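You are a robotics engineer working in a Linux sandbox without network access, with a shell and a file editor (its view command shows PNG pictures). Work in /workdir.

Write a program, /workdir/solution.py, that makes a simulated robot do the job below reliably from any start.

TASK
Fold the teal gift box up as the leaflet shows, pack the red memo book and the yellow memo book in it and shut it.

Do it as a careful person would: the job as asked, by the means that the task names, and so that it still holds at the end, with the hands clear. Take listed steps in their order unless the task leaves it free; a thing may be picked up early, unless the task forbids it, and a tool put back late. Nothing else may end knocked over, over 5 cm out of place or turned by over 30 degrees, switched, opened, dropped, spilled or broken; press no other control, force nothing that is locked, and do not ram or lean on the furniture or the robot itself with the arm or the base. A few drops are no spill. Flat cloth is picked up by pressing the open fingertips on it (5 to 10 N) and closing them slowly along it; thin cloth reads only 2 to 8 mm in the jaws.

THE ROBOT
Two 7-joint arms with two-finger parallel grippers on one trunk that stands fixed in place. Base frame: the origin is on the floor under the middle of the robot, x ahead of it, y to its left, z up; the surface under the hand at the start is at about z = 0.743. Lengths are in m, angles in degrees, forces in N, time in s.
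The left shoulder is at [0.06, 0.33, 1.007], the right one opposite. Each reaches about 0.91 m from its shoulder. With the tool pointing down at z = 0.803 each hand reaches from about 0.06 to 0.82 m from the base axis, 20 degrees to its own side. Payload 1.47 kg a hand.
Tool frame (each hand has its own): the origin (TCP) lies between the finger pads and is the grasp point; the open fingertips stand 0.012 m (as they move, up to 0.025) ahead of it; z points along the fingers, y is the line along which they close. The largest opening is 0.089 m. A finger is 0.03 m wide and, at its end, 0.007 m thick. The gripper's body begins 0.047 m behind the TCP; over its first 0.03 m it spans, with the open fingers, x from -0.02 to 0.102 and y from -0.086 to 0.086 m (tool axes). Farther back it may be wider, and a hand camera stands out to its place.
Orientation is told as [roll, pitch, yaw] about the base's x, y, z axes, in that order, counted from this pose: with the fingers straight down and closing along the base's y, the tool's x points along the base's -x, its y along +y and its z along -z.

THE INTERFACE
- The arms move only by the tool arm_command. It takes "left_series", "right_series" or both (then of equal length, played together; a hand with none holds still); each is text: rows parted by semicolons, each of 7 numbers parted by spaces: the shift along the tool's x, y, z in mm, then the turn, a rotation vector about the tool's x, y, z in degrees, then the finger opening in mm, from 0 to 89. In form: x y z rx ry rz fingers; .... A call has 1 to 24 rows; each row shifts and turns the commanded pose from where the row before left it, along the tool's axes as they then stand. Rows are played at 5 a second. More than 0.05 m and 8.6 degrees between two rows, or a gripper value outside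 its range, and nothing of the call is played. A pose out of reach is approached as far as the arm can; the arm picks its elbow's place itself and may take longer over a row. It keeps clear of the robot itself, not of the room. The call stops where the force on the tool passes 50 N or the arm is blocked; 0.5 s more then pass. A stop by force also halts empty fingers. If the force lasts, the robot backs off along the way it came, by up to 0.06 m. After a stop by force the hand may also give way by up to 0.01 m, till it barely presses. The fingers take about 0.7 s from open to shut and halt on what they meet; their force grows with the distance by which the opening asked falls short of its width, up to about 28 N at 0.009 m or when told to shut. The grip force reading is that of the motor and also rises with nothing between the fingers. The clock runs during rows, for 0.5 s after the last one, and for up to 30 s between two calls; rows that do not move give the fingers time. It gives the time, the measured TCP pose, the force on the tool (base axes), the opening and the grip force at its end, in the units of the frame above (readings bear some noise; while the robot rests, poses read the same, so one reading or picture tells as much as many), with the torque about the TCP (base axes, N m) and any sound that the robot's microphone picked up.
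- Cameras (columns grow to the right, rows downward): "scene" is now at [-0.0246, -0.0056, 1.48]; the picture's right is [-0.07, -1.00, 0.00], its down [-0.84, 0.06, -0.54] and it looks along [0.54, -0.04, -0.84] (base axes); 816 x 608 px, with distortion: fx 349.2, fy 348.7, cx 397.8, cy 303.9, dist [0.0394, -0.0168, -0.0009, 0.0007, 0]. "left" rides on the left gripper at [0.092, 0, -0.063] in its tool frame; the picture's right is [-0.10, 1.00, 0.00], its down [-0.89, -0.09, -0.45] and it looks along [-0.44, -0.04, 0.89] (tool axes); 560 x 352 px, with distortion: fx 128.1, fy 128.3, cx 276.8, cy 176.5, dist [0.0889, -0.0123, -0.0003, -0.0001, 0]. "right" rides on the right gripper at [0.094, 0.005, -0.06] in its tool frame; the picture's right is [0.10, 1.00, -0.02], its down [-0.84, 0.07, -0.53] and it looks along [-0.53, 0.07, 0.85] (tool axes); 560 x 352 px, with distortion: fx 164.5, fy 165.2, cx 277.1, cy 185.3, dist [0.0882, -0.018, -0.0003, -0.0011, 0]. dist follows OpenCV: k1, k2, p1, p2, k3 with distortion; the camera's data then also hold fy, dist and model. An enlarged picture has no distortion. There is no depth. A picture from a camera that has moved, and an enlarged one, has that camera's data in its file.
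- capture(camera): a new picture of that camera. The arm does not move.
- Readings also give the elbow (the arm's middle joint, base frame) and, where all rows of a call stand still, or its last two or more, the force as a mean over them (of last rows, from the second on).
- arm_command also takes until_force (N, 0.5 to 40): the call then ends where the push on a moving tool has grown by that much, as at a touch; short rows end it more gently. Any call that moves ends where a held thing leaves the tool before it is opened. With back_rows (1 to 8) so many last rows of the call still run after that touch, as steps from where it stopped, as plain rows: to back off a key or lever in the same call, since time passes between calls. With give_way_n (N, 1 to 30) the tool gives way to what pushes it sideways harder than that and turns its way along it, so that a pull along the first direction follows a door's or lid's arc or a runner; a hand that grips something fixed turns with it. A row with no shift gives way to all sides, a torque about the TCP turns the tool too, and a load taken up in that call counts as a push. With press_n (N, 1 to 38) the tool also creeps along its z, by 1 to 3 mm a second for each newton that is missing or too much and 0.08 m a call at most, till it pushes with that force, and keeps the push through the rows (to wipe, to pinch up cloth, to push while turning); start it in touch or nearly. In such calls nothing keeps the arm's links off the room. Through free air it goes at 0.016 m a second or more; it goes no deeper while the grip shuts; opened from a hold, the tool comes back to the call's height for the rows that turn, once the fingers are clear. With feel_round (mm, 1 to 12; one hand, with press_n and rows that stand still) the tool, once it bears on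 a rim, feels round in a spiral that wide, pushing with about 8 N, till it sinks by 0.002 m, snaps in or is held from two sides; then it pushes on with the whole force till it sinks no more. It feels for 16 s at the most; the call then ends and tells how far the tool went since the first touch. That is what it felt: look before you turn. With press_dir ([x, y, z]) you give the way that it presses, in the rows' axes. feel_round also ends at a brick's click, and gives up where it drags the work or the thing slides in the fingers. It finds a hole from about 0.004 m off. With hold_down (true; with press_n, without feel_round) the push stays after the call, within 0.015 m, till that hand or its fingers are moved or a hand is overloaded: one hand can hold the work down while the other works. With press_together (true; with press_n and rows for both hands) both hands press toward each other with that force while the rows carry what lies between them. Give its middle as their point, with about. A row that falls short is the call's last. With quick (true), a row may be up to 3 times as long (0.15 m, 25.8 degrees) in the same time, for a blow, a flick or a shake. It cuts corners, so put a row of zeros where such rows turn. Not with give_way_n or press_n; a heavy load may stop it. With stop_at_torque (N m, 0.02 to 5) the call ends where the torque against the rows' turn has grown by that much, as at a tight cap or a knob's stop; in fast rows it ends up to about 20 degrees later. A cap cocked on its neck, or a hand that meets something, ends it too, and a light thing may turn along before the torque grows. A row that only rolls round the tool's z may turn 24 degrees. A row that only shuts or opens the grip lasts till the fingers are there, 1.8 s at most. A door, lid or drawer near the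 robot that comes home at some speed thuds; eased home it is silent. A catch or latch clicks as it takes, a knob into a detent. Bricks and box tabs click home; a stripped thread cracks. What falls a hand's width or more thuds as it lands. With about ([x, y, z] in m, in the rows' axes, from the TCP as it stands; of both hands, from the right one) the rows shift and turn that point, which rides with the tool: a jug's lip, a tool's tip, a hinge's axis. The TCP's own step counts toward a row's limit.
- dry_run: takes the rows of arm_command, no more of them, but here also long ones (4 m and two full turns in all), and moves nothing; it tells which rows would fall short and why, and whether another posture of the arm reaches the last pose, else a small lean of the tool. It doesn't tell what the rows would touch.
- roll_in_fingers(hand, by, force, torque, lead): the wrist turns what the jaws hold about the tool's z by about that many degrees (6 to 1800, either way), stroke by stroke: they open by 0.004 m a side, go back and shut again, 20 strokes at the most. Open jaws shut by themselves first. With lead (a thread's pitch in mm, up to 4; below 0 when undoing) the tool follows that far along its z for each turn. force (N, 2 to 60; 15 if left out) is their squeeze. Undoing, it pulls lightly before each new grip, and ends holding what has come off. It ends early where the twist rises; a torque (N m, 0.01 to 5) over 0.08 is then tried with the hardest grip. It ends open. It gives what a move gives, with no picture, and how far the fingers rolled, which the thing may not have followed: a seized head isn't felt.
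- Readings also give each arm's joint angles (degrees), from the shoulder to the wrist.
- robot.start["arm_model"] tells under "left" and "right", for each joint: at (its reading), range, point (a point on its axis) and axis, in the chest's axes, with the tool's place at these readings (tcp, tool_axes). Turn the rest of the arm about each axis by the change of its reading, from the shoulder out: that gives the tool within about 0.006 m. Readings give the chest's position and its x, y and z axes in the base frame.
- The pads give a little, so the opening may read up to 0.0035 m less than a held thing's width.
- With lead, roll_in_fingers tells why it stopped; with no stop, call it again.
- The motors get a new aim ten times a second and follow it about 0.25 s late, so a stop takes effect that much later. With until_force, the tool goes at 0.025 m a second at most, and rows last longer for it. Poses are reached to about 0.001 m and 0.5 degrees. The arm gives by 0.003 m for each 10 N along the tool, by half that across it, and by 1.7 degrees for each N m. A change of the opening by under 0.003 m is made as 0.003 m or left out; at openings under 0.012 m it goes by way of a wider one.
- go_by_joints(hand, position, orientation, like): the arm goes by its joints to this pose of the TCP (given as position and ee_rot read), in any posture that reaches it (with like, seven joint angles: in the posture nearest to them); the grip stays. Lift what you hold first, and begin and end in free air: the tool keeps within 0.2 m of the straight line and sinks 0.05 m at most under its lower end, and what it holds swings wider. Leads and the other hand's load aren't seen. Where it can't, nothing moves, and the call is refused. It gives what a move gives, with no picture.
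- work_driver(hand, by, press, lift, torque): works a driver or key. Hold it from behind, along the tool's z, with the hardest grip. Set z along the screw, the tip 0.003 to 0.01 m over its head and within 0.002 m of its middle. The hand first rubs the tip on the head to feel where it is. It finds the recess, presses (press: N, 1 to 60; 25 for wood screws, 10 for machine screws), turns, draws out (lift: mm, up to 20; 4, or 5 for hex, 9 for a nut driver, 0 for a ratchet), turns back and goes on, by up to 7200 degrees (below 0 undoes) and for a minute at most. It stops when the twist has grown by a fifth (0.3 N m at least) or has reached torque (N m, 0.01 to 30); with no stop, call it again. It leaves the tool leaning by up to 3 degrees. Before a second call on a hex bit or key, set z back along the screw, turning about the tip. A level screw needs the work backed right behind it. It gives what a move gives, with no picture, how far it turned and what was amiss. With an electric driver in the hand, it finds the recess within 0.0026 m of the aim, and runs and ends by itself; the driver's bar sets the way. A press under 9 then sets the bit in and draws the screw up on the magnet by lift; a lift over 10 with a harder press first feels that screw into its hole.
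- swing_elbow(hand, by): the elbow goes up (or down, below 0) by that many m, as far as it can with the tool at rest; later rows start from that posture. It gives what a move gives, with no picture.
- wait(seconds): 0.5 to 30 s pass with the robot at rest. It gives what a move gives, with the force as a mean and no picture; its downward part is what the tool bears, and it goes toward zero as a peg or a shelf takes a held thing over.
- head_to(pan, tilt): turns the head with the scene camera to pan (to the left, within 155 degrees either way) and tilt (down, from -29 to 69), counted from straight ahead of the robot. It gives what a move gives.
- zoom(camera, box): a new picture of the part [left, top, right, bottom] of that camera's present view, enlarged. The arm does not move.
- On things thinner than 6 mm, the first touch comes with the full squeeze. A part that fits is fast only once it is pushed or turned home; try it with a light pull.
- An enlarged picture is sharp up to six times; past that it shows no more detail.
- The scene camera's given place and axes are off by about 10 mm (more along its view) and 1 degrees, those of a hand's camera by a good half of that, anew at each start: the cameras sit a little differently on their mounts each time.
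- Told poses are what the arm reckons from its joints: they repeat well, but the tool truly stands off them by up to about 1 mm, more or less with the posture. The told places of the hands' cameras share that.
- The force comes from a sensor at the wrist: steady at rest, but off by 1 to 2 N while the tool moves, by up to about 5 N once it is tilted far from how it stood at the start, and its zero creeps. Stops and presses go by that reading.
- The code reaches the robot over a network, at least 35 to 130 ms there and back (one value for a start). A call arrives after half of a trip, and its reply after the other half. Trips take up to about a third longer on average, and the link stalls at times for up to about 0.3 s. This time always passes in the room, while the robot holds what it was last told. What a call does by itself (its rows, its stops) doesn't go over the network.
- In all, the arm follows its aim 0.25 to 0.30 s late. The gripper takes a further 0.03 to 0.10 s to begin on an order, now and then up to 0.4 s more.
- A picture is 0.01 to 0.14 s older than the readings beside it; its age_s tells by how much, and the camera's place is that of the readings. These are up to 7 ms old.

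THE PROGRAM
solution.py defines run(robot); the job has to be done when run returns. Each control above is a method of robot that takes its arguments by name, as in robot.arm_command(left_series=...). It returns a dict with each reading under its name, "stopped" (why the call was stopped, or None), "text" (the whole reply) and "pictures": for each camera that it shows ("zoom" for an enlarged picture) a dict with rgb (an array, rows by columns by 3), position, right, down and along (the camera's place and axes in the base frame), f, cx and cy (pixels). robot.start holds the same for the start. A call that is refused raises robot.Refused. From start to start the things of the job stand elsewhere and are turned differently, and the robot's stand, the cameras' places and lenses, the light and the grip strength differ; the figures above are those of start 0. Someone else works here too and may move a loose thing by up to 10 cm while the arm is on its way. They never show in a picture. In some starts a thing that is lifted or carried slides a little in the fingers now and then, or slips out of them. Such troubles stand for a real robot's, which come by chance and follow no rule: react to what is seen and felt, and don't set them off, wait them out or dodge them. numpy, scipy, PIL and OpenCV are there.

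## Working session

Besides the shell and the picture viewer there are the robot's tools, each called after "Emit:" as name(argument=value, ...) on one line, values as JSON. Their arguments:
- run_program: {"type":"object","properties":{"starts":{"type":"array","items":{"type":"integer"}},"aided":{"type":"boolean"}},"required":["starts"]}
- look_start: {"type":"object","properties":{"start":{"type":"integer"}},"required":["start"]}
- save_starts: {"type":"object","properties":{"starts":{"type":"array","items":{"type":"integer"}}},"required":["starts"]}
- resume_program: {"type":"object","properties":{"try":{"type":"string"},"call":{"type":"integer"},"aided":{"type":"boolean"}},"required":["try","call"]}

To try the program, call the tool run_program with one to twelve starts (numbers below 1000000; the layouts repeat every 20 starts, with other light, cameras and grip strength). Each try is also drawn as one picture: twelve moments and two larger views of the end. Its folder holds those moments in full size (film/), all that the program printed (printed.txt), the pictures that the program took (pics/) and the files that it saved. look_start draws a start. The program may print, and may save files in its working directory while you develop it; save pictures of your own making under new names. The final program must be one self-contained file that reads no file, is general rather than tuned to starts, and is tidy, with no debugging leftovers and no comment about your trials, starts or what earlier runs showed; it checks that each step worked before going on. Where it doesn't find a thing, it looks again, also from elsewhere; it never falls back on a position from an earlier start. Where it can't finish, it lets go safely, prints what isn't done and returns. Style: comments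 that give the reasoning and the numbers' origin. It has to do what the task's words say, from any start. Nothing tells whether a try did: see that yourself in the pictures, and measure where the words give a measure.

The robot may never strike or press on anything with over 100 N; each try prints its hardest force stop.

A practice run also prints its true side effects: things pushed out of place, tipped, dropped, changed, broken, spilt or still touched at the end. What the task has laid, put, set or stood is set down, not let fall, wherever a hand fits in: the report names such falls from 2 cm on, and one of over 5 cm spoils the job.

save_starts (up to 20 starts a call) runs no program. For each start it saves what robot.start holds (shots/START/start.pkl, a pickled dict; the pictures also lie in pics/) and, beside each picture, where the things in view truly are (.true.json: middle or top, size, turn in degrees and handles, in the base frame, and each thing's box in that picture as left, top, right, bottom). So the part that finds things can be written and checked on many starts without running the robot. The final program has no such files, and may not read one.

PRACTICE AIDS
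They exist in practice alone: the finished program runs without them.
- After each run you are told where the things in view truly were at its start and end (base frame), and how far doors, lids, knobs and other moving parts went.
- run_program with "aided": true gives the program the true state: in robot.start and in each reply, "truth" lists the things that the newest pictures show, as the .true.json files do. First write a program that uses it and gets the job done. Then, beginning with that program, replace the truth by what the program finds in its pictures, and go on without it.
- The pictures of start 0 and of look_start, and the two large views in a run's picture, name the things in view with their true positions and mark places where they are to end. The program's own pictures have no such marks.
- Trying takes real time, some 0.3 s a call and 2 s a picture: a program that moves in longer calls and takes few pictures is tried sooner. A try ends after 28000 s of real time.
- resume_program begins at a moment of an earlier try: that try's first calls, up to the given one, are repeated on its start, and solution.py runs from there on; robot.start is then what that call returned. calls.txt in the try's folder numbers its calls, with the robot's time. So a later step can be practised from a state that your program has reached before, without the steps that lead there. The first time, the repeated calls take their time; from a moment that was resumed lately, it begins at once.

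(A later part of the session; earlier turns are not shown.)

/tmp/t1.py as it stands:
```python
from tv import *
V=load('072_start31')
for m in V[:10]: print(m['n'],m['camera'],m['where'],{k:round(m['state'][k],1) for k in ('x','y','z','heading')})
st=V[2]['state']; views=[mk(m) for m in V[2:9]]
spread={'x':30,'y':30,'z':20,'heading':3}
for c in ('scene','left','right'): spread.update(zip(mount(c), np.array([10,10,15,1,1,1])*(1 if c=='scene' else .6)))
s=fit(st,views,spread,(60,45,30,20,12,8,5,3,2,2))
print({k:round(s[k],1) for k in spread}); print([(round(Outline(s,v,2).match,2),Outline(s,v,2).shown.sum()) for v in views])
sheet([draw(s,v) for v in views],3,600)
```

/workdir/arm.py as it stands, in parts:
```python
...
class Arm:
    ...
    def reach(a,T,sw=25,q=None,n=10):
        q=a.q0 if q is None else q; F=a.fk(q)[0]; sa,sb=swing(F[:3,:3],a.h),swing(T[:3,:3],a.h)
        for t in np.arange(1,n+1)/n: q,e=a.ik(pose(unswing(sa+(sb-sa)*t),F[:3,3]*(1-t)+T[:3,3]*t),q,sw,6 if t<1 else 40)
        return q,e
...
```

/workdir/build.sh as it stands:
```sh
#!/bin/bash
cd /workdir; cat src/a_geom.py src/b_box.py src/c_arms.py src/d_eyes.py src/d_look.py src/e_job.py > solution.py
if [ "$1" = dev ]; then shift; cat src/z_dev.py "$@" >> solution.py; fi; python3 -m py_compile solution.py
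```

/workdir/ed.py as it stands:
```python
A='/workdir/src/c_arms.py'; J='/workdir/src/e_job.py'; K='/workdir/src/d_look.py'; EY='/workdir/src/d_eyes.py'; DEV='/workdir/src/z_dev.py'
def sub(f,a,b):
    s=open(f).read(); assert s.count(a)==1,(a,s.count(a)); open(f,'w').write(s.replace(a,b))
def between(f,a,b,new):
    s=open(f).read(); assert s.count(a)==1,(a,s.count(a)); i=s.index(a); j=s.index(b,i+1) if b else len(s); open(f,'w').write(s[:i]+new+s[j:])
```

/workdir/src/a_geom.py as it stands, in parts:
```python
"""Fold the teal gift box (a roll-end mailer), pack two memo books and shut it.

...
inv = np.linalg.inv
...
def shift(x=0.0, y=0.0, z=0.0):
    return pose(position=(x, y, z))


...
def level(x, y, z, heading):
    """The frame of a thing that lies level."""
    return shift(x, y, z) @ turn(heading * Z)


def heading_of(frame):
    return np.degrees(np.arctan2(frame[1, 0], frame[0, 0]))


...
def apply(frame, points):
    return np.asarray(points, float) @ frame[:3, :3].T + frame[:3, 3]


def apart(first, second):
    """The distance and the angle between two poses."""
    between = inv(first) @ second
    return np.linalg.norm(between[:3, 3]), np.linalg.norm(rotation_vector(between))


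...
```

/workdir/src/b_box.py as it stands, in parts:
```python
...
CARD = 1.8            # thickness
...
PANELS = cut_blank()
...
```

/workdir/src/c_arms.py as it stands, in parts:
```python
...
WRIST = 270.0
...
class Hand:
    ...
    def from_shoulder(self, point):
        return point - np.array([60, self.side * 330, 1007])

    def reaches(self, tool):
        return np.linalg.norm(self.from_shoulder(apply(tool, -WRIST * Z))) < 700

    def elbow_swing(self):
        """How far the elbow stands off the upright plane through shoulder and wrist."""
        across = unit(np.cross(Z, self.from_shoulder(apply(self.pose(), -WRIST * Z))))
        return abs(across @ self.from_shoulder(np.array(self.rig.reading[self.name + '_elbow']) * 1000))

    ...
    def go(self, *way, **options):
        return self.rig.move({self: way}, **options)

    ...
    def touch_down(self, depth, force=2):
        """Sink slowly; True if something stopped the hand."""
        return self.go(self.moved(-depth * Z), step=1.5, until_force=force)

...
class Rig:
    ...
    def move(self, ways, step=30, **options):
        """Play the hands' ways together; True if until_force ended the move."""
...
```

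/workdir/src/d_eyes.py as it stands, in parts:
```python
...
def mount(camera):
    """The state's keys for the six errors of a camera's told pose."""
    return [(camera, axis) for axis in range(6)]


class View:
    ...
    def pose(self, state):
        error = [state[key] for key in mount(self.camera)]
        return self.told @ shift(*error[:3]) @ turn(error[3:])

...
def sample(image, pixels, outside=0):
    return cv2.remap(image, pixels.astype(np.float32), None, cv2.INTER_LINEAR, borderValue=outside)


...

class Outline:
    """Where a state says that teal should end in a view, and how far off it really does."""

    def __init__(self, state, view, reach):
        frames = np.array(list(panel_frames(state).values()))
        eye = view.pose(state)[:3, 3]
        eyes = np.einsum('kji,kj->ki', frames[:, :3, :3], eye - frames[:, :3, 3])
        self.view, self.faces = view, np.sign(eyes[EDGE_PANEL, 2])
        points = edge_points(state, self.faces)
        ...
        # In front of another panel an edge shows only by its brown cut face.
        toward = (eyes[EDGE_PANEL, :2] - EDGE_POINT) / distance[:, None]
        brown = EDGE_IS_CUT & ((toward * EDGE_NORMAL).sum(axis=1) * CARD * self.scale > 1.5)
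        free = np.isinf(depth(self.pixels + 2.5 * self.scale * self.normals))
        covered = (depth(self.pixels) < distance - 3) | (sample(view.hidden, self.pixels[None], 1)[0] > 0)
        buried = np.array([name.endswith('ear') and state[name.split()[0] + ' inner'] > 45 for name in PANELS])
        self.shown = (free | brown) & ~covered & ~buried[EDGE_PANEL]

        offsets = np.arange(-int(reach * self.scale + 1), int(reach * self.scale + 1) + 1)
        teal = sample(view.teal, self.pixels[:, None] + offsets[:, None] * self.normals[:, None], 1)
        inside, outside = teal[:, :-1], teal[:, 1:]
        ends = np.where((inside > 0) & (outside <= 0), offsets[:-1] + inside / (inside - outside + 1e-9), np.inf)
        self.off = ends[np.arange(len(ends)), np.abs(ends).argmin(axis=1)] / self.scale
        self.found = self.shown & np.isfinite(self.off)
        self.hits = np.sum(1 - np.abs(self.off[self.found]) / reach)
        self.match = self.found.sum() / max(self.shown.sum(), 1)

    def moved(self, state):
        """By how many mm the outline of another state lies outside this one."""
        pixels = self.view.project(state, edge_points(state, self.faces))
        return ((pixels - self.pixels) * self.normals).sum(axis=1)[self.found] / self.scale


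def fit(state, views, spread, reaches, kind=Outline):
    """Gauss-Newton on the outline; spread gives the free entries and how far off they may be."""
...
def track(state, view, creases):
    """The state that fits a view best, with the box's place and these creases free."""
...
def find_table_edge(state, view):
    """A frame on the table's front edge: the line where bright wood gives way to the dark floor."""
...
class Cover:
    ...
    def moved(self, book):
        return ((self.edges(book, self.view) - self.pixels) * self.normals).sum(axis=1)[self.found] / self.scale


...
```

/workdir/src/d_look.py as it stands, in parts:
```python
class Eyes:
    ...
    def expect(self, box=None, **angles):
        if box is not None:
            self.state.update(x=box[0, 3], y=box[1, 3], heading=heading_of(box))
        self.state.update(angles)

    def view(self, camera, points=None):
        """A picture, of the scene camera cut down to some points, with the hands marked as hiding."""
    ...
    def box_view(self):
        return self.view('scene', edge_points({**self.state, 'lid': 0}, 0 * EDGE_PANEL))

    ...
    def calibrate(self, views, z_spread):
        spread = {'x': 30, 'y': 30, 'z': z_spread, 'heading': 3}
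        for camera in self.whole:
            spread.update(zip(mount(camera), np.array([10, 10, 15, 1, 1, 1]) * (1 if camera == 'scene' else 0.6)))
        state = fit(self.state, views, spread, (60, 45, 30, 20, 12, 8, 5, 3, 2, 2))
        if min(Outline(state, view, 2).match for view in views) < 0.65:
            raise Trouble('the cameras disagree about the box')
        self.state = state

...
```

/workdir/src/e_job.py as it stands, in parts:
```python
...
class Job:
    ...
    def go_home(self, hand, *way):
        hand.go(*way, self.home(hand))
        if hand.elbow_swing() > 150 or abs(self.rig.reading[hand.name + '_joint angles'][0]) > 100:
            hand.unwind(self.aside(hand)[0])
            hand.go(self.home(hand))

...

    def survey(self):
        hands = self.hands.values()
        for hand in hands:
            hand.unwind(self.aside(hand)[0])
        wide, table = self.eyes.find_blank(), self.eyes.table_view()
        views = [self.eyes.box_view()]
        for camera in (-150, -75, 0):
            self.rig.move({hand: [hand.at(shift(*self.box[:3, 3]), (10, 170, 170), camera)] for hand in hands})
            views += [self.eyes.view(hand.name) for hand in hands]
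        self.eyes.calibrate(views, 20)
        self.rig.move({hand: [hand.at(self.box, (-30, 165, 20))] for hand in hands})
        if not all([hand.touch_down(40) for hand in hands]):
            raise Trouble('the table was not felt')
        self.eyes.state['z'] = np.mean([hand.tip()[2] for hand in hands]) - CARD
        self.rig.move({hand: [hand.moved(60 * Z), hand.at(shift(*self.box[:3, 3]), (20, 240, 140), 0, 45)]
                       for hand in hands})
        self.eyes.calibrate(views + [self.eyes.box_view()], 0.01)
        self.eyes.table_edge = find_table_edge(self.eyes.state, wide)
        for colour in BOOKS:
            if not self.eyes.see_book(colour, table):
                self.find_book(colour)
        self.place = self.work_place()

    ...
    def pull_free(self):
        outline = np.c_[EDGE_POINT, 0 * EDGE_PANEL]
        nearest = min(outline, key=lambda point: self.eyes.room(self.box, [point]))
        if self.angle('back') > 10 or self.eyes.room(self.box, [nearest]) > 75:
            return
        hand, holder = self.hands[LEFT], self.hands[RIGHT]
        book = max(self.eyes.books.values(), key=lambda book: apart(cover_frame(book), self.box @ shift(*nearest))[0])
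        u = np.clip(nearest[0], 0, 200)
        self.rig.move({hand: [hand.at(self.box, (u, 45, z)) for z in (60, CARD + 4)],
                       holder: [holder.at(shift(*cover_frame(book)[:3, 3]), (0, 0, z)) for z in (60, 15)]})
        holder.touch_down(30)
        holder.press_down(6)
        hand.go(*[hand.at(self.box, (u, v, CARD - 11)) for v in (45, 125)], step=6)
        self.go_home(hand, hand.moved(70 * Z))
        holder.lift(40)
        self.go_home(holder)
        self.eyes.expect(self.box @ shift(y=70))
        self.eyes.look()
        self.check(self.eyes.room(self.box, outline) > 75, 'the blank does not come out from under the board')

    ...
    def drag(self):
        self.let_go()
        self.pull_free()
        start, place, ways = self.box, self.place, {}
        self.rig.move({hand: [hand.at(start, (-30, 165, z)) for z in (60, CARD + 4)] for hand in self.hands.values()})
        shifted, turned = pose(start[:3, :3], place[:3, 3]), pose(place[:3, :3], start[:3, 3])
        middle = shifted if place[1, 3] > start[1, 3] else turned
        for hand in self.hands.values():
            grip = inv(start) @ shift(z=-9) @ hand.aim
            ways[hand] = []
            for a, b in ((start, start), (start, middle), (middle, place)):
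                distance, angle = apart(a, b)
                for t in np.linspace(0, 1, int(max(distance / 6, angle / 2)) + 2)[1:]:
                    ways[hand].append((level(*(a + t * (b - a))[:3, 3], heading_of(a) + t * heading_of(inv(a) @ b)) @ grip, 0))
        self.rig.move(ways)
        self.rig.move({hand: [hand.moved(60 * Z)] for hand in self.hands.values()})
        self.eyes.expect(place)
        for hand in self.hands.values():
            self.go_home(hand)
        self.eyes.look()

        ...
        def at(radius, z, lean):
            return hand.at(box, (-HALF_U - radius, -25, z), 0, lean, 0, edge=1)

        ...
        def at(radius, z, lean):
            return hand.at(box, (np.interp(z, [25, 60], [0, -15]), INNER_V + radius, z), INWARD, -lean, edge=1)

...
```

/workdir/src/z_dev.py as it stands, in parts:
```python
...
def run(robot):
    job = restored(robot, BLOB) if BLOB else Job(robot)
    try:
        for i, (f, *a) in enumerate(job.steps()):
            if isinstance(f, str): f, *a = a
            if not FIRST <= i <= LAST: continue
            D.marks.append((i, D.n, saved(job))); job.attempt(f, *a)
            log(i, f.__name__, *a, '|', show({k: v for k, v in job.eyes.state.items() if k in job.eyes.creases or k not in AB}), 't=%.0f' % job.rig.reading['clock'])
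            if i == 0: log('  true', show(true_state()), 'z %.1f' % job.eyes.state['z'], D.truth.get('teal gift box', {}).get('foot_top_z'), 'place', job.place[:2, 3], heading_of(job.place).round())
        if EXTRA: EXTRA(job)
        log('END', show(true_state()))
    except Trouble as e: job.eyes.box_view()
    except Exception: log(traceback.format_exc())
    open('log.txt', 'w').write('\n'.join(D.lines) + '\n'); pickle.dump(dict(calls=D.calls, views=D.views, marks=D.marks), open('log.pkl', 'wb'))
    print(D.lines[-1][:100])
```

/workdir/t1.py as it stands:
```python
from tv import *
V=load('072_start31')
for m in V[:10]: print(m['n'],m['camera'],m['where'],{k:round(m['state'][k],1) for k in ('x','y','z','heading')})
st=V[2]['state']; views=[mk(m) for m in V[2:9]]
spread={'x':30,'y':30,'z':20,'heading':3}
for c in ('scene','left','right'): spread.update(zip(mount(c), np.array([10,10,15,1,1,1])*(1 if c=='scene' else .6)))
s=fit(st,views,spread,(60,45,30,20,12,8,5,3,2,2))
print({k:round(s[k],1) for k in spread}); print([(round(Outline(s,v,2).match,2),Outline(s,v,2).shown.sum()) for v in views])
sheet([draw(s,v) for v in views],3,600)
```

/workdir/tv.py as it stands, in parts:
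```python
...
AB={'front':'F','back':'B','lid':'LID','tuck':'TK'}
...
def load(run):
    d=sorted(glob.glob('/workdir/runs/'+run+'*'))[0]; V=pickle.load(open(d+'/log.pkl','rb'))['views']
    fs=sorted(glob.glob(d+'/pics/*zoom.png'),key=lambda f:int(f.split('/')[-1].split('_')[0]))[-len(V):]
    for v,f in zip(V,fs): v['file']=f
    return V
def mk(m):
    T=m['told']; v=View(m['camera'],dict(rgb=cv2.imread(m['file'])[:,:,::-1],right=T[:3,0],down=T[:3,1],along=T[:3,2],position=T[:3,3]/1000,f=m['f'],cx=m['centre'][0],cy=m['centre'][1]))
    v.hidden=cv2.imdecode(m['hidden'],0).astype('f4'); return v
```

View /workdir/pics/m.png

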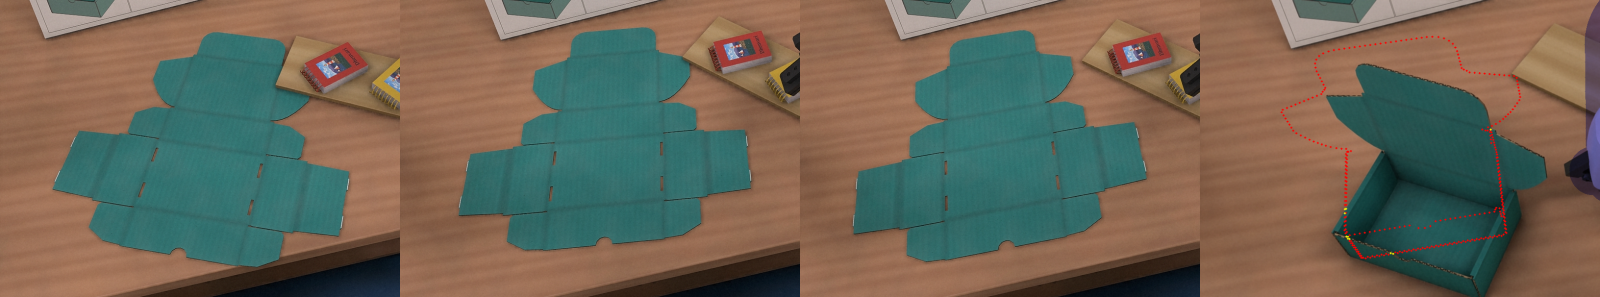

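```bash
cd /workdir && cp /tmp/t1.py t1.py && python3 t1.py
```

```text
3 scene ['attempt:1338', 'survey:822'] {'x': 450.0, 'y': 0.0, 'z': 743.0, 'heading': 0.0}
4 scene ['attempt:1338', 'survey:822'] {'x': np.float64(309.5), 'y': np.float64(193.7), 'z': np.float64(725.4), 'heading': np.float64(-29.5)}
5 scene ['attempt:1338', 'survey:823'] {'x': np.float64(309.5), 'y': np.float64(193.7), 'z': np.float64(725.4), 'heading': np.float64(-29.5)}
7 left ['attempt:1338', 'survey:826'] {'x': np.float64(309.5), 'y': np.float64(193.7), 'z': np.float64(725.4), 'heading': np.float64(-29.5)}
8 right ['attempt:1338', 'survey:826'] {'x': np.float64(309.5), 'y': np.float64(193.7), 'z': np.float64(725.4), 'heading': np.float64(-29.5)}
10 left ['attempt:1338', 'survey:826'] {'x': np.float64(309.5), 'y': np.float64(193.7), 'z': np.float64(725.4), 'heading': np.float64(-29.5)}
11 right ['attempt:1338', 'survey:826'] {'x': np.float64(309.5), 'y': np.float64(193.7), 'z': np.float64(725.4), 'heading': np.float64(-29.5)}
13 left ['attempt:1338', 'survey:826'] {'x': np.float64(309.5), 'y': np.float64(193.7), 'z': np.float64(725.4), 'heading': np.float64(-29.5)}
14 right ['attempt:1338', 'survey:826'] {'x': np.float64(309.5), 'y': np.float64(193.7), 'z': np.float64(725.4), 'heading': np.float64(-29.5)}
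17 scene ['attempt:1338', 'survey:822'] {'x': np.float64(309.5), 'y': np.float64(193.7), 'z': np.float64(725.4), 'heading': np.float64(-29.5)}
{'x': np.float64(305.8), 'y': np.float64(184.3), 'z': np.float64(738.8), 'heading': np.float64(-29.8), ('scene', 0): np.float64(6.7), ('scene', 1): np.float64(-2.1), ('scene', 2): np.float64(-0.5), ('scene', 3): np.float64(-0.1), ('scene', 4): np.float64(0.0), ('scene', 5): np.float64(0.5), ('left', 0): np.float64(-3.6), ('left', 1): np.float64(3.2), ('left', 2): np.float64(2.1), ('left', 3): np.float64(-0.9), ('left', 4): np.float64(0.0), ('left', 5): np.float64(0.2), ('right', 0): np.float64(6.4), ('right', 1): np.float64(-0.4), ('right', 2): np.float64(5.9), ('right', 3): np.float64(0.0), ('right', 4): np.float64(-0.6), ('right', 5): np.float64(0.2)}
[(np.float64(0.92), np.int64(318)), (np.float64(0.98), np.int64(240)), (np.float64(0.68), np.int64(220)), (np.float64(0.89), np.int64(118)), (np.float64(0.96), np.int64(158)), (np.float64(0.74), np.int64(241)), (np.float64(0.58), np.int64(178))]
```

View /workdir/pics/m.png

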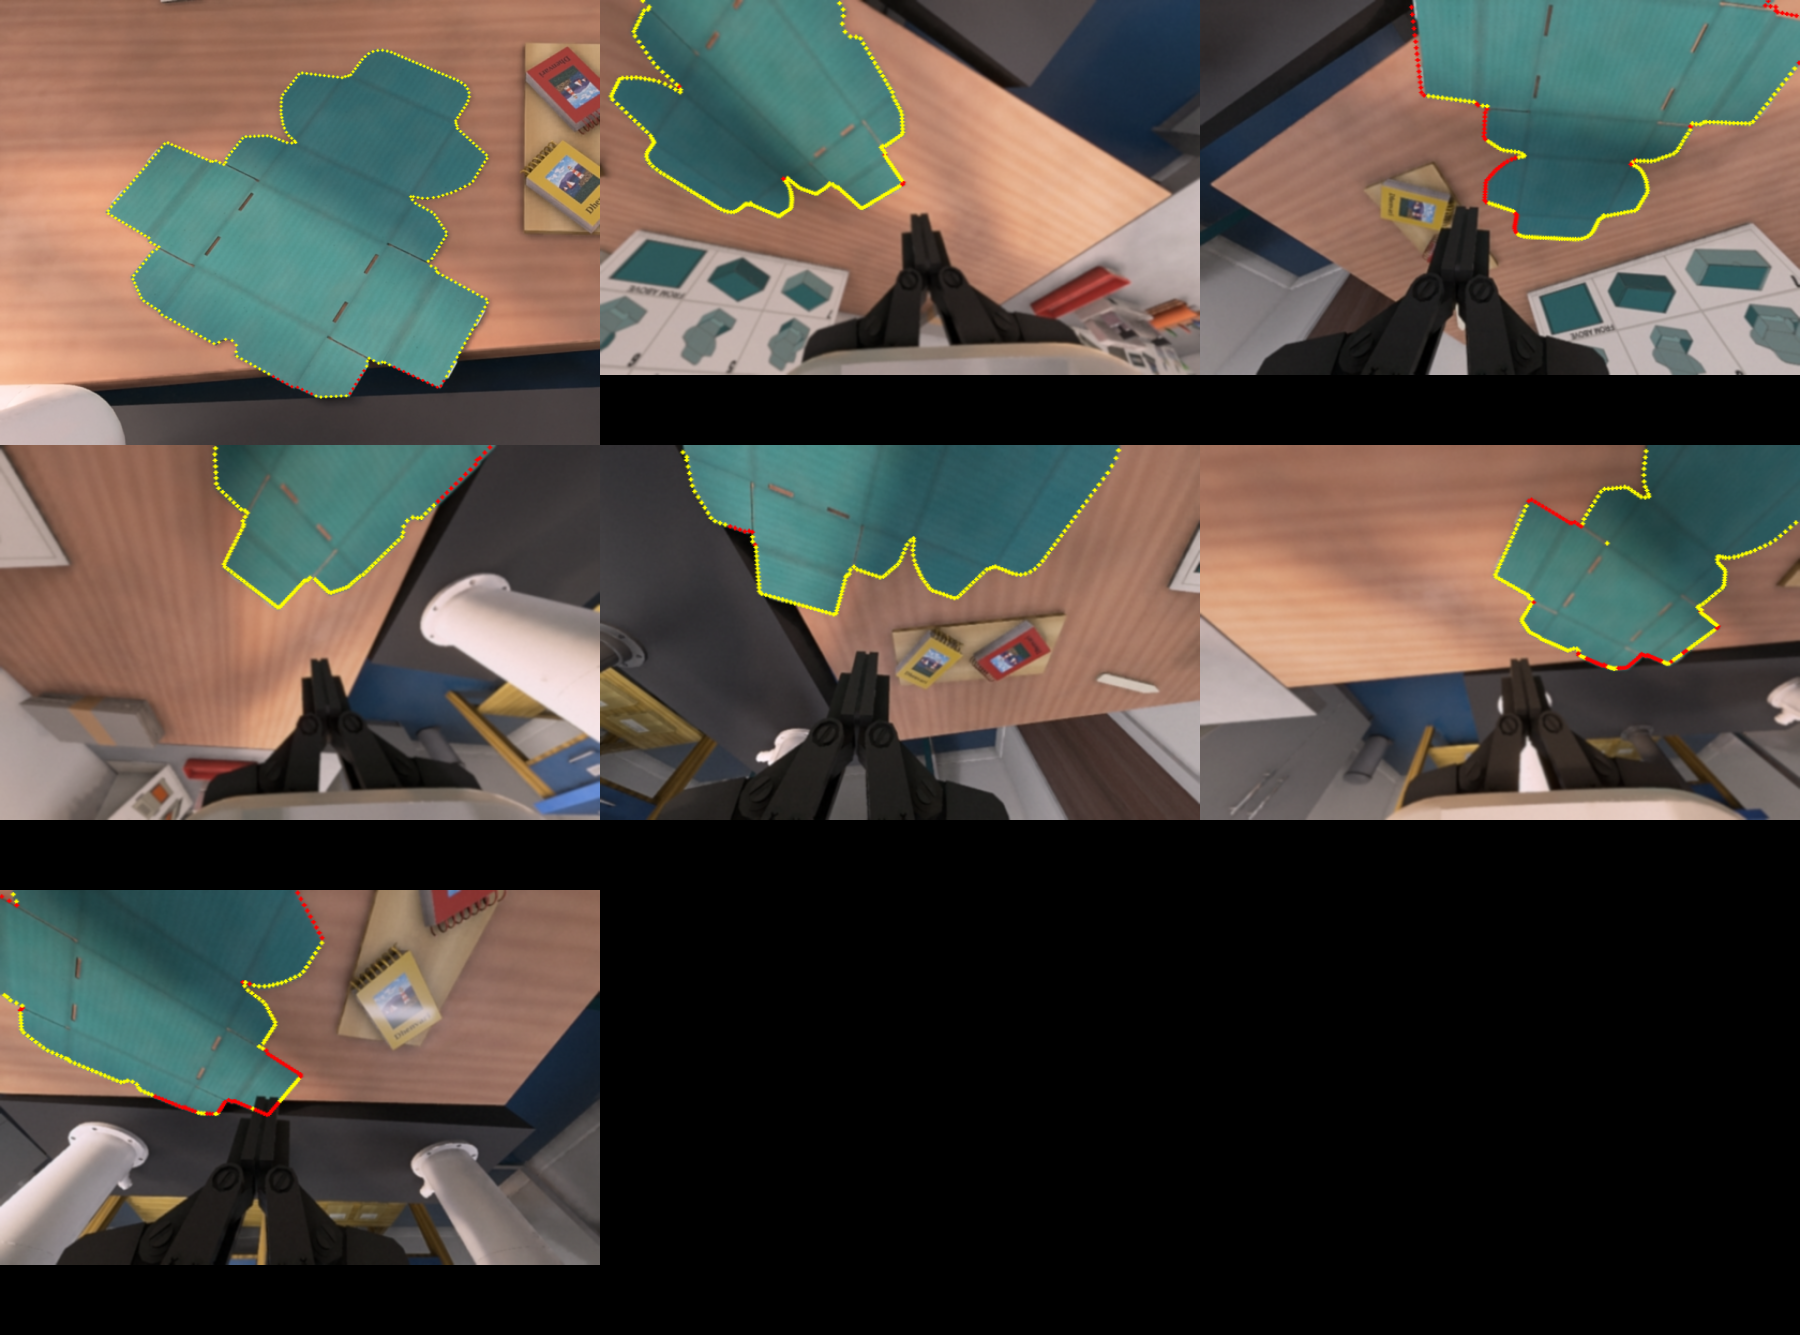

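```bash
cd /workdir && cat > t1.py <<'E'
from tv import *
import os
src=open('src/d_eyes.py').read()
old=src[src.index("        offsets = np.arange(-int(reach * self.scale + 1)"):src.index("        self.found = self.shown & np.isfinite")]
O0=Outline
ns=dict(globals()); 
new='''        offsets = np.arange(-int(reach * self.scale + 1), int(reach * self.scale + 1) + 1)
        def profile(out):
            return sample(view.teal, self.pixels[:, None] + (offsets[:, None] + out) * self.normals[:, None], 1)
        teal, within, beyond = profile(0), profile(-BL), profile(BL)
        teal = np.where((within > 0) & (beyond < 0), teal - (within + beyond) / 2, teal)
        inside, outside = teal[:, :-1], teal[:, 1:]
        ends = np.where((inside > 0) & (outside <= 0), offsets[:-1] + inside / (inside - outside + 1e-9), np.inf)
        self.off = ends[np.arange(len(ends)), np.abs(ends).argmin(axis=1)] / self.scale
'''
s2=src.replace(old,new); s2=s2[s2.index('class Outline'):s2.index('def fit')]; ns['BL']=4; exec(s2,ns); O1=ns['Outline']
for d in sorted(glob.glob('runs/07[12]*')):
    V=load(os.path.basename(d)); st=V[2]['state']; views=[mk(m) for m in V[2:9]]; t=V[2]['true']; tz=V[2]['truth']['teal gift box']['foot_top_z'][0]*1000; out=d[-7:]
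    for O in (O0,O1):
        spread={'x':30,'y':30,'z':20,'heading':3}
        for c in ('scene','left','right'): spread.update(zip(mount(c), np.array([10,10,15,1,1,1])*(1 if c=='scene' else .6)))
        s=fit(st,views,spread,(60,45,30,20,12,8,5,3,2,2),O)
        out+=' | '+' '.join('%5.1f'%(s[k]-t[k]) for k in ('x','y','heading'))+' z%5.1f'%(s['z']-tz)+' m2 %.2f m4 %.2f'%tuple(min(O(s,v,r).match for v in views) for r in (2,4))+' bias %.1f'%np.mean([np.median(o.off[o.found]) for o in [O(s,v,4) for v in views]])
    print(out)
print(views[1].teal.shape, views[0].teal.shape)
E
python3 t1.py; ls runs/072_start33 runs/072_start33/film; tail -1 runs/072_start33/log.txt runs/072_start36/log.txt 2>/dev/null || for s in 33 36 24; do tail -n1 runs/072_start$s/log.txt; done
```

```text
start15 |   1.3  -0.5  -0.1 z -1.4 m2 0.93 m4 0.98 bias -0.1 |   0.9  -0.4  -0.1 z -0.5 m2 0.93 m4 0.99 bias 0.0
start19 |   0.5   0.5   0.0 z -5.1 m2 0.85 m4 0.94 bias -0.3 |  -0.5   0.5  -0.0 z  4.3 m2 0.97 m4 0.98 bias 0.1
_start4 |   1.4   0.2  -0.4 z -3.0 m2 0.89 m4 0.98 bias -0.3 |   0.5  -0.5  -0.3 z  2.9 m2 0.98 m4 0.98 bias 0.0
_start5 |   0.2   0.4  -0.0 z  1.8 m2 0.82 m4 0.87 bias -0.2 |  -0.4   0.2   0.0 z  0.8 m2 0.87 m4 0.88 bias 0.1
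start24 |   0.5  -0.7  -0.3 z -1.2 m2 0.98 m4 0.98 bias -0.0 |   0.3  -0.9  -0.3 z -0.5 m2 0.97 m4 0.97 bias 0.0
start25 |  -0.8   0.3   0.2 z  5.0 m2 0.81 m4 0.87 bias -0.2 |  -1.0   0.7   0.2 z  8.2 m2 0.87 m4 0.87 bias 0.1
start29 |  -0.4  -0.5   0.3 z  0.0 m2 0.86 m4 0.95 bias -0.1 |  -0.5  -0.4   0.2 z  3.9 m2 0.96 m4 0.97 bias 0.1
start31 |  -0.2  -1.7   0.2 z -7.2 m2 0.58 m4 0.87 bias -0.2 |  -0.4   0.6   0.3 z -4.8 m2 0.89 m4 0.90 bias 0.1
start33 |   1.1  -0.7  -0.3 z -6.9 m2 0.98 m4 0.99 bias -0.2 |   0.5  -0.5  -0.3 z -0.8 m2 0.99 m4 0.99 bias 0.0
start36 |   0.9   0.7   0.2 z  0.4 m2 0.86 m4 0.98 bias -0.4 |   0.5   0.1   0.1 z  2.8 m2 0.99 m4 0.99 bias 0.0
start38 |  -0.2   1.7  -0.4 z -4.9 m2 0.68 m4 0.81 bias -0.3 |  -0.1   0.8  -0.4 z -3.2 m2 0.90 m4 0.90 bias 0.0
start39 |   0.4  -1.1  -0.2 z  0.8 m2 0.94 m4 0.94 bias -0.1 |   0.2  -0.6  -0.2 z  4.5 m2 0.90 m4 0.93 bias 0.1
(350, 560) (606, 816)
runs/072_start33:
calls.txt
film
film.png
log.pkl
log.txt
pics
printed.txt
solution.py

runs/072_start33/film:
00_0s.png
01_26s.png
02_57s.png
03_85s.png
04_117s.png
05_152s.png
06_215s.png
07_272s.png
08_341s.png
09_439s.png
10_577s.png
11_715s.png
[264] END LFE=90 LO=90 LT=90 LI=90 LW=98 RFE=90 RBE=90 RO=90 RT=92 RI=88 RW=102 | 415 219 -1.0
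[296] END LFE=90 LBE=90 LO=90 LT=88 LI=92 RFE=90 RBE=90 RO=90 RT=90 RI=90 RW=102 | 425 109 3.0
[265] END LFE=90 LO=90 LT=93 LI=86 LW=98 RFE=90 RBE=90 RO=90 RT=90 RI=90 RW=102 | 404 274 -1.0
```

```bash
cd /workdir && cp -r src src_bak072 && cat > t2.py <<'E'
from tv import *
import os,collections
E=collections.defaultdict(list); M=[]
for d in sorted(glob.glob('runs/072*')+glob.glob('runs/071*')):
    if d[-2:] in('31',): continue
    for m in load(os.path.basename(d)):
        if 'after' not in m: continue
        st=m['state']; t=m['true']; cr=[n for n in PANELS if n!='floor']
        for n in ('left','right'):
            if st[n+' inner']>45: cr=[c for c in cr if not(c.startswith(n) and 'wing' not in c)]
        if min(st['left inner'],st['right inner'])>45: cr=[c for c in cr if c not in('front','back')]
        v=mk(m); s=track(st,v,cr); M.append(Outline(s,v,2).match)
        for k in t:
            if (k in cr and t[k]>5) or k not in AB: E[AB.get(k,k)].append(s[k]-t[k])
print(len(M),np.percentile(M,[0,2,10,50])*100)
print(' '.join('%s %.1f/%.1f/%.0f'%(k,np.mean(e),np.std(e),np.abs(e).max()) for k,e in E.items()))
E
(python3 t2.py > /tmp/a.txt &) ; sleep 3; python3 - <<'E'
from ed import *
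between(EY,"        offsets = np.arange(-int(reach * self.scale + 1)","        inside, outside = teal",'''        offsets = np.arange(-int(reach * self.scale + 1), int(reach * self.scale + 1) + 1)
        within, teal, beyond = (sample(view.teal, self.pixels[:, None] + out[:, None] * self.normals[:, None], 1)
                                for out in (offsets - 4, offsets, offsets + 4))
        teal -= np.where((within > 0) & (beyond < 0), (within + beyond) / 2, 0)
''')
E
time python3 t2.py; cat /tmp/a.txt
python3 - <<'E'
import cv2,numpy as np
ims=[cv2.imread(f'/workdir/runs/072_start{s}/film.png') for s in (33,36)]
print(ims[0].shape)
h=ims[0].shape[0]
cv2.imwrite('/workdir/pics/m.png',np.vstack([i[int(h*.58):] for i in ims]))
E
```

```text
323 [81.7 85.7 91.7 97.6]
x 0.2/0.9/3 y 0.5/0.9/3 heading 0.0/0.4/1 F 0.2/0.5/2 B -0.3/0.8/3 LFE 0.8/1.4/4 LBE -0.5/0.6/2 RFE -1.5/1.1/5 RBE -0.8/1.5/5 RO 0.3/1.7/5 LO 0.2/0.3/1 RW -0.7/0.4/2 TK 1.2/0.5/2 LW 0.9/0.2/1
323 [82.1 85.6 91.  97.7]
x 0.9/0.8/3 y 0.5/0.8/2 heading -0.0/0.4/1 F -0.3/0.6/2 B 0.4/0.5/2 LFE 0.5/0.6/2 LBE -0.5/0.2/1 RFE -1.7/1.1/5 RBE -0.7/1.5/5 RO 0.1/1.8/5 LO -0.7/0.5/2 RW -0.7/0.5/2 TK 0.5/0.7/2 LW -8.9/19.7/48
(1000, 1280, 3)
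real	3m13.423s
user	3m12.125s
sys	0m0.475s
```

View /workdir/pics/m.png

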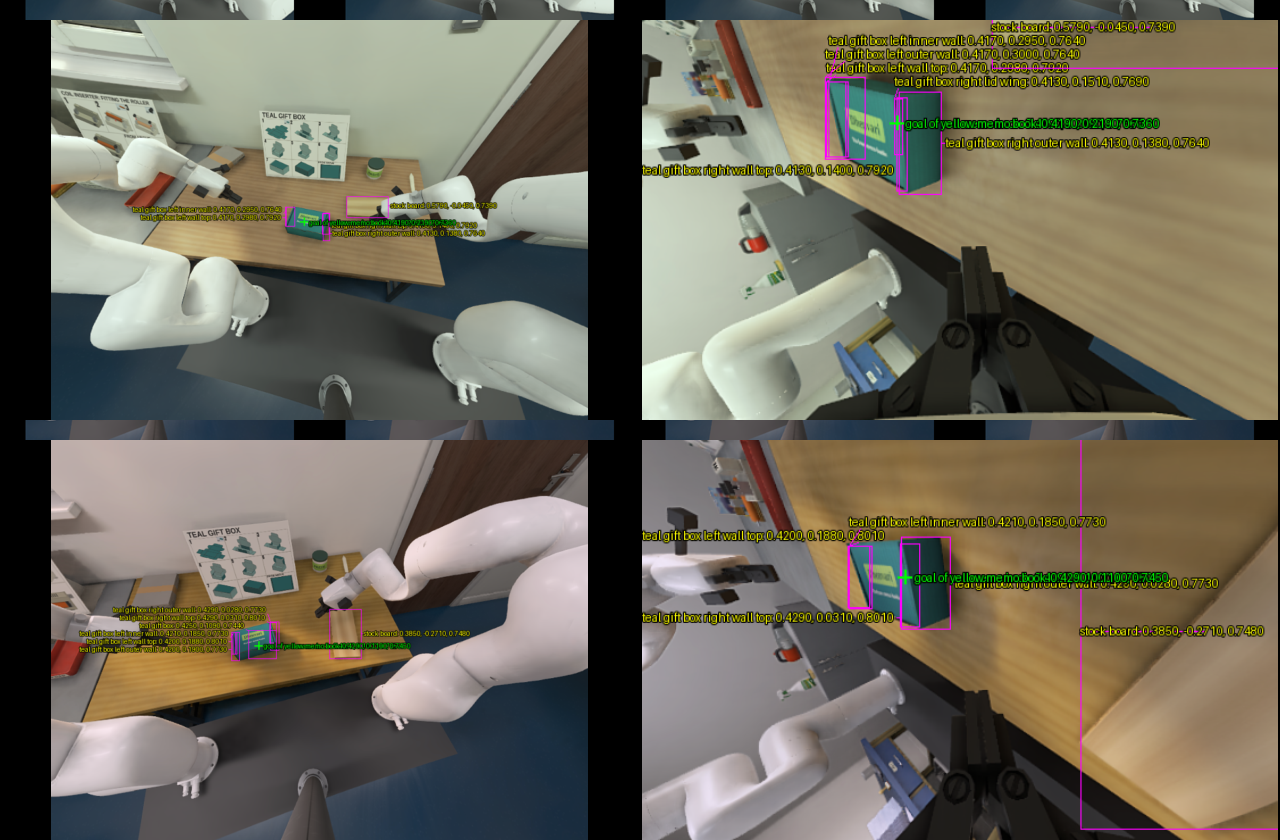

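```bash
cd /workdir && python3 - <<'E'
from ed import *
between(A,"    def reaches(self, tool):","    def elbow_swing",'''    def slack(self, tool):
        """By how much a pose lies within reach."""
        distance = np.linalg.norm(self.from_shoulder(apply(tool, -WRIST * Z)))
        return min(distance - 230, 700 - distance)

    def reaches(self, tool):
        return self.slack(tool) > 0

''')
between(J,"        self.rig.move({hand: [hand.at(self.box, (-30, 165, 20))] for hand in hands})","        if not all([hand.touch_down(40)",'''        self.eyes.table_edge = find_table_edge(self.eyes.state, wide)
        self.rig.move({hand: [hand.at(self.box, (*self.flap_spot(hand, self.box), 20))] for hand in hands})
''')
sub(J,"""[self.eyes.box_view()], 0.01)
        self.eyes.table_edge = find_table_edge(self.eyes.state, wide)
""","""[self.eyes.box_view()], 0.01)
""")
sub(J,"    def survey(self):",'''    def flap_spot(self, hand, *places):
        """A spot on this hand's side flap that is over the table and within reach in all these places."""
        def margin(spot):
            tools = [hand.at(place, (*spot, 0))[0] for place in places]
            depths = [(inv(self.eyes.table_edge) @ tool)[0, 3] - 35 for tool in tools]
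            return min(0, *map(hand.slack, tools), *depths)
        return max([(u, v) for v in (165, 135, 105) for u in (-30, 0, 30)], key=margin)

    def survey(self):''')
between(J,"        hand.go(*[hand.at(self.box, (u, v, CARD - 11))","        self.go_home(hand, hand.moved(70 * Z))",'''        left = self.place[:3, 1]
        hand.go(hand.moved(-15 * Z), step=1.5)
        hand.go(hand.moved(80 * left), step=6)
''')
sub(J,"self.eyes.expect(self.box @ shift(y=70))","self.eyes.expect(shift(*70 * left) @ self.box)")
between(J,"        start, place, ways = self.box, self.place, {}","        self.rig.move({hand: [hand.moved(60 * Z)] for hand in self.hands.values()})",'''        start, place, hands = self.box, self.place, self.hands.values()
        shifted, turned = pose(start[:3, :3], place[:3, 3]), pose(place[:3, :3], start[:3, 3])
        middle = shifted if place[1, 3] > start[1, 3] else turned
        self.rig.move({hand: [hand.at(start, (*self.flap_spot(hand, start, middle, place), z))
                              for z in (60, CARD + 4)] for hand in hands})
        self.rig.move({hand: [hand.moved(-9 * Z)] for hand in hands}, step=1.5)
        path = []
        for a, b in (start, middle), (middle, place):
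            distance, angle = apart(a, b)
            path += [level(*(a + part * (b - a))[:3, 3], heading_of(a) + part * heading_of(inv(a) @ b))
                     for part in np.linspace(0, 1, int(max(distance / 6, angle / 2)) + 2)[1:]]
        self.rig.move({hand: [(box @ inv(start) @ hand.aim, 0) for box in path] for hand in hands})
''')
sub(J,"""        self.rig.move({hand: [hand.moved(60 * Z)] for hand in self.hands.values()})
        self.eyes.expect(place)
        for hand in self.hands.values():
""","""        self.rig.move({hand: [hand.moved(60 * Z)] for hand in hands})
        self.eyes.expect(place)
        for hand in hands:
""")
sub(K,"if min(Outline(state, view, 2).match for view in views) < 0.65:","if min(Outline(state, view, 3).match for view in views) < 0.6:")
E
./build.sh dev && time python3 reach.py
```

```text
0 408,148,4 > 410,120,4 | L crease_front:q4 
1 390,239,3 > 393,178,3 > 393,174,3 > 391,214,3 | L lay_out.drag:q4  L raise_front:q4  L raise_front.pry:q4  L raise_front.go_home:q4 
2 409,209,3 > 411,152,3 > 411,150,3 > 409,190,3 | L lay_out.drag:q4  L raise_front.pry:q4  L raise_front:q4 
3 433,176,-4 > 430,176,-4 > 426,120,-4 > 428,150,-4 |
4 369,332,6 > 378,250,6 > 378,249,6 > 374,289,6 | L lay_out.drag:q4  L raise_front:q4  L raise_front.pry:far5 q4  L raise_front.go_home:q4  L crease_back:q4  R crease_back.hold:q4  R crease_back.let_go:q4  L crease_back.go_home:q4  L shut:q4 
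5 417,138,1 > 418,120,1 |
6 422,164,-1 > 421,120,-1 |
7 382,108,0 | L lay_out.drag:q4  L crease_front:q4  L crease_front.go_home:q4 
8 428,244,-7 > 416,156,-7 > 420,185,-7 | L raise_front.pry:q4  L raise_front:q4 
9 389,119,-2 | L lay_out.drag:q4  L crease_front:q4 
10 419,139,2 > 419,120,2 |
11 371,244,1 > 372,155,1 > 372,175,1 | L raise_front:q4  L raise_front.pry:q4  L raise_front.go_home:q4  L crease_back:q4  L crease_back.go_home:q4 
12 433,117,-5 > 430,117,-5 |
13 396,269,5 > 402,196,5 > 403,187,5 > 398,237,5 | L raise_front:q4  L raise_front.pry:q4  L raise_front.go_home:q4 
14 387,169,4 > 390,120,4 > 388,150,4 | L raise_front:q4  L crease_front:q4  L crease_front.go_home:q4 
15 509,200,6 > 444,193,6 > 452,120,6 > 451,130,6 |
16 423,109,-4 | R pack.pick_book:q4  R pack.carry:q4 
17 392,193,-2 > 388,120,-2 > 389,130,-2 | L raise_front.pry:q4  L raise_front:q4 
18 582,225,-2 > 517,227,-2 > 514,127,-2 > 514,123,-2 > 515,163,-2 |
19 557,276,-0 > 492,277,-0 > 492,180,-0 > 492,174,-0 > 492,214,-0 | R crease_back.hold:q4  R crease_back.let_go:q4 
real	0m23.233s
user	0m23.285s
sys	0m0.144s
```

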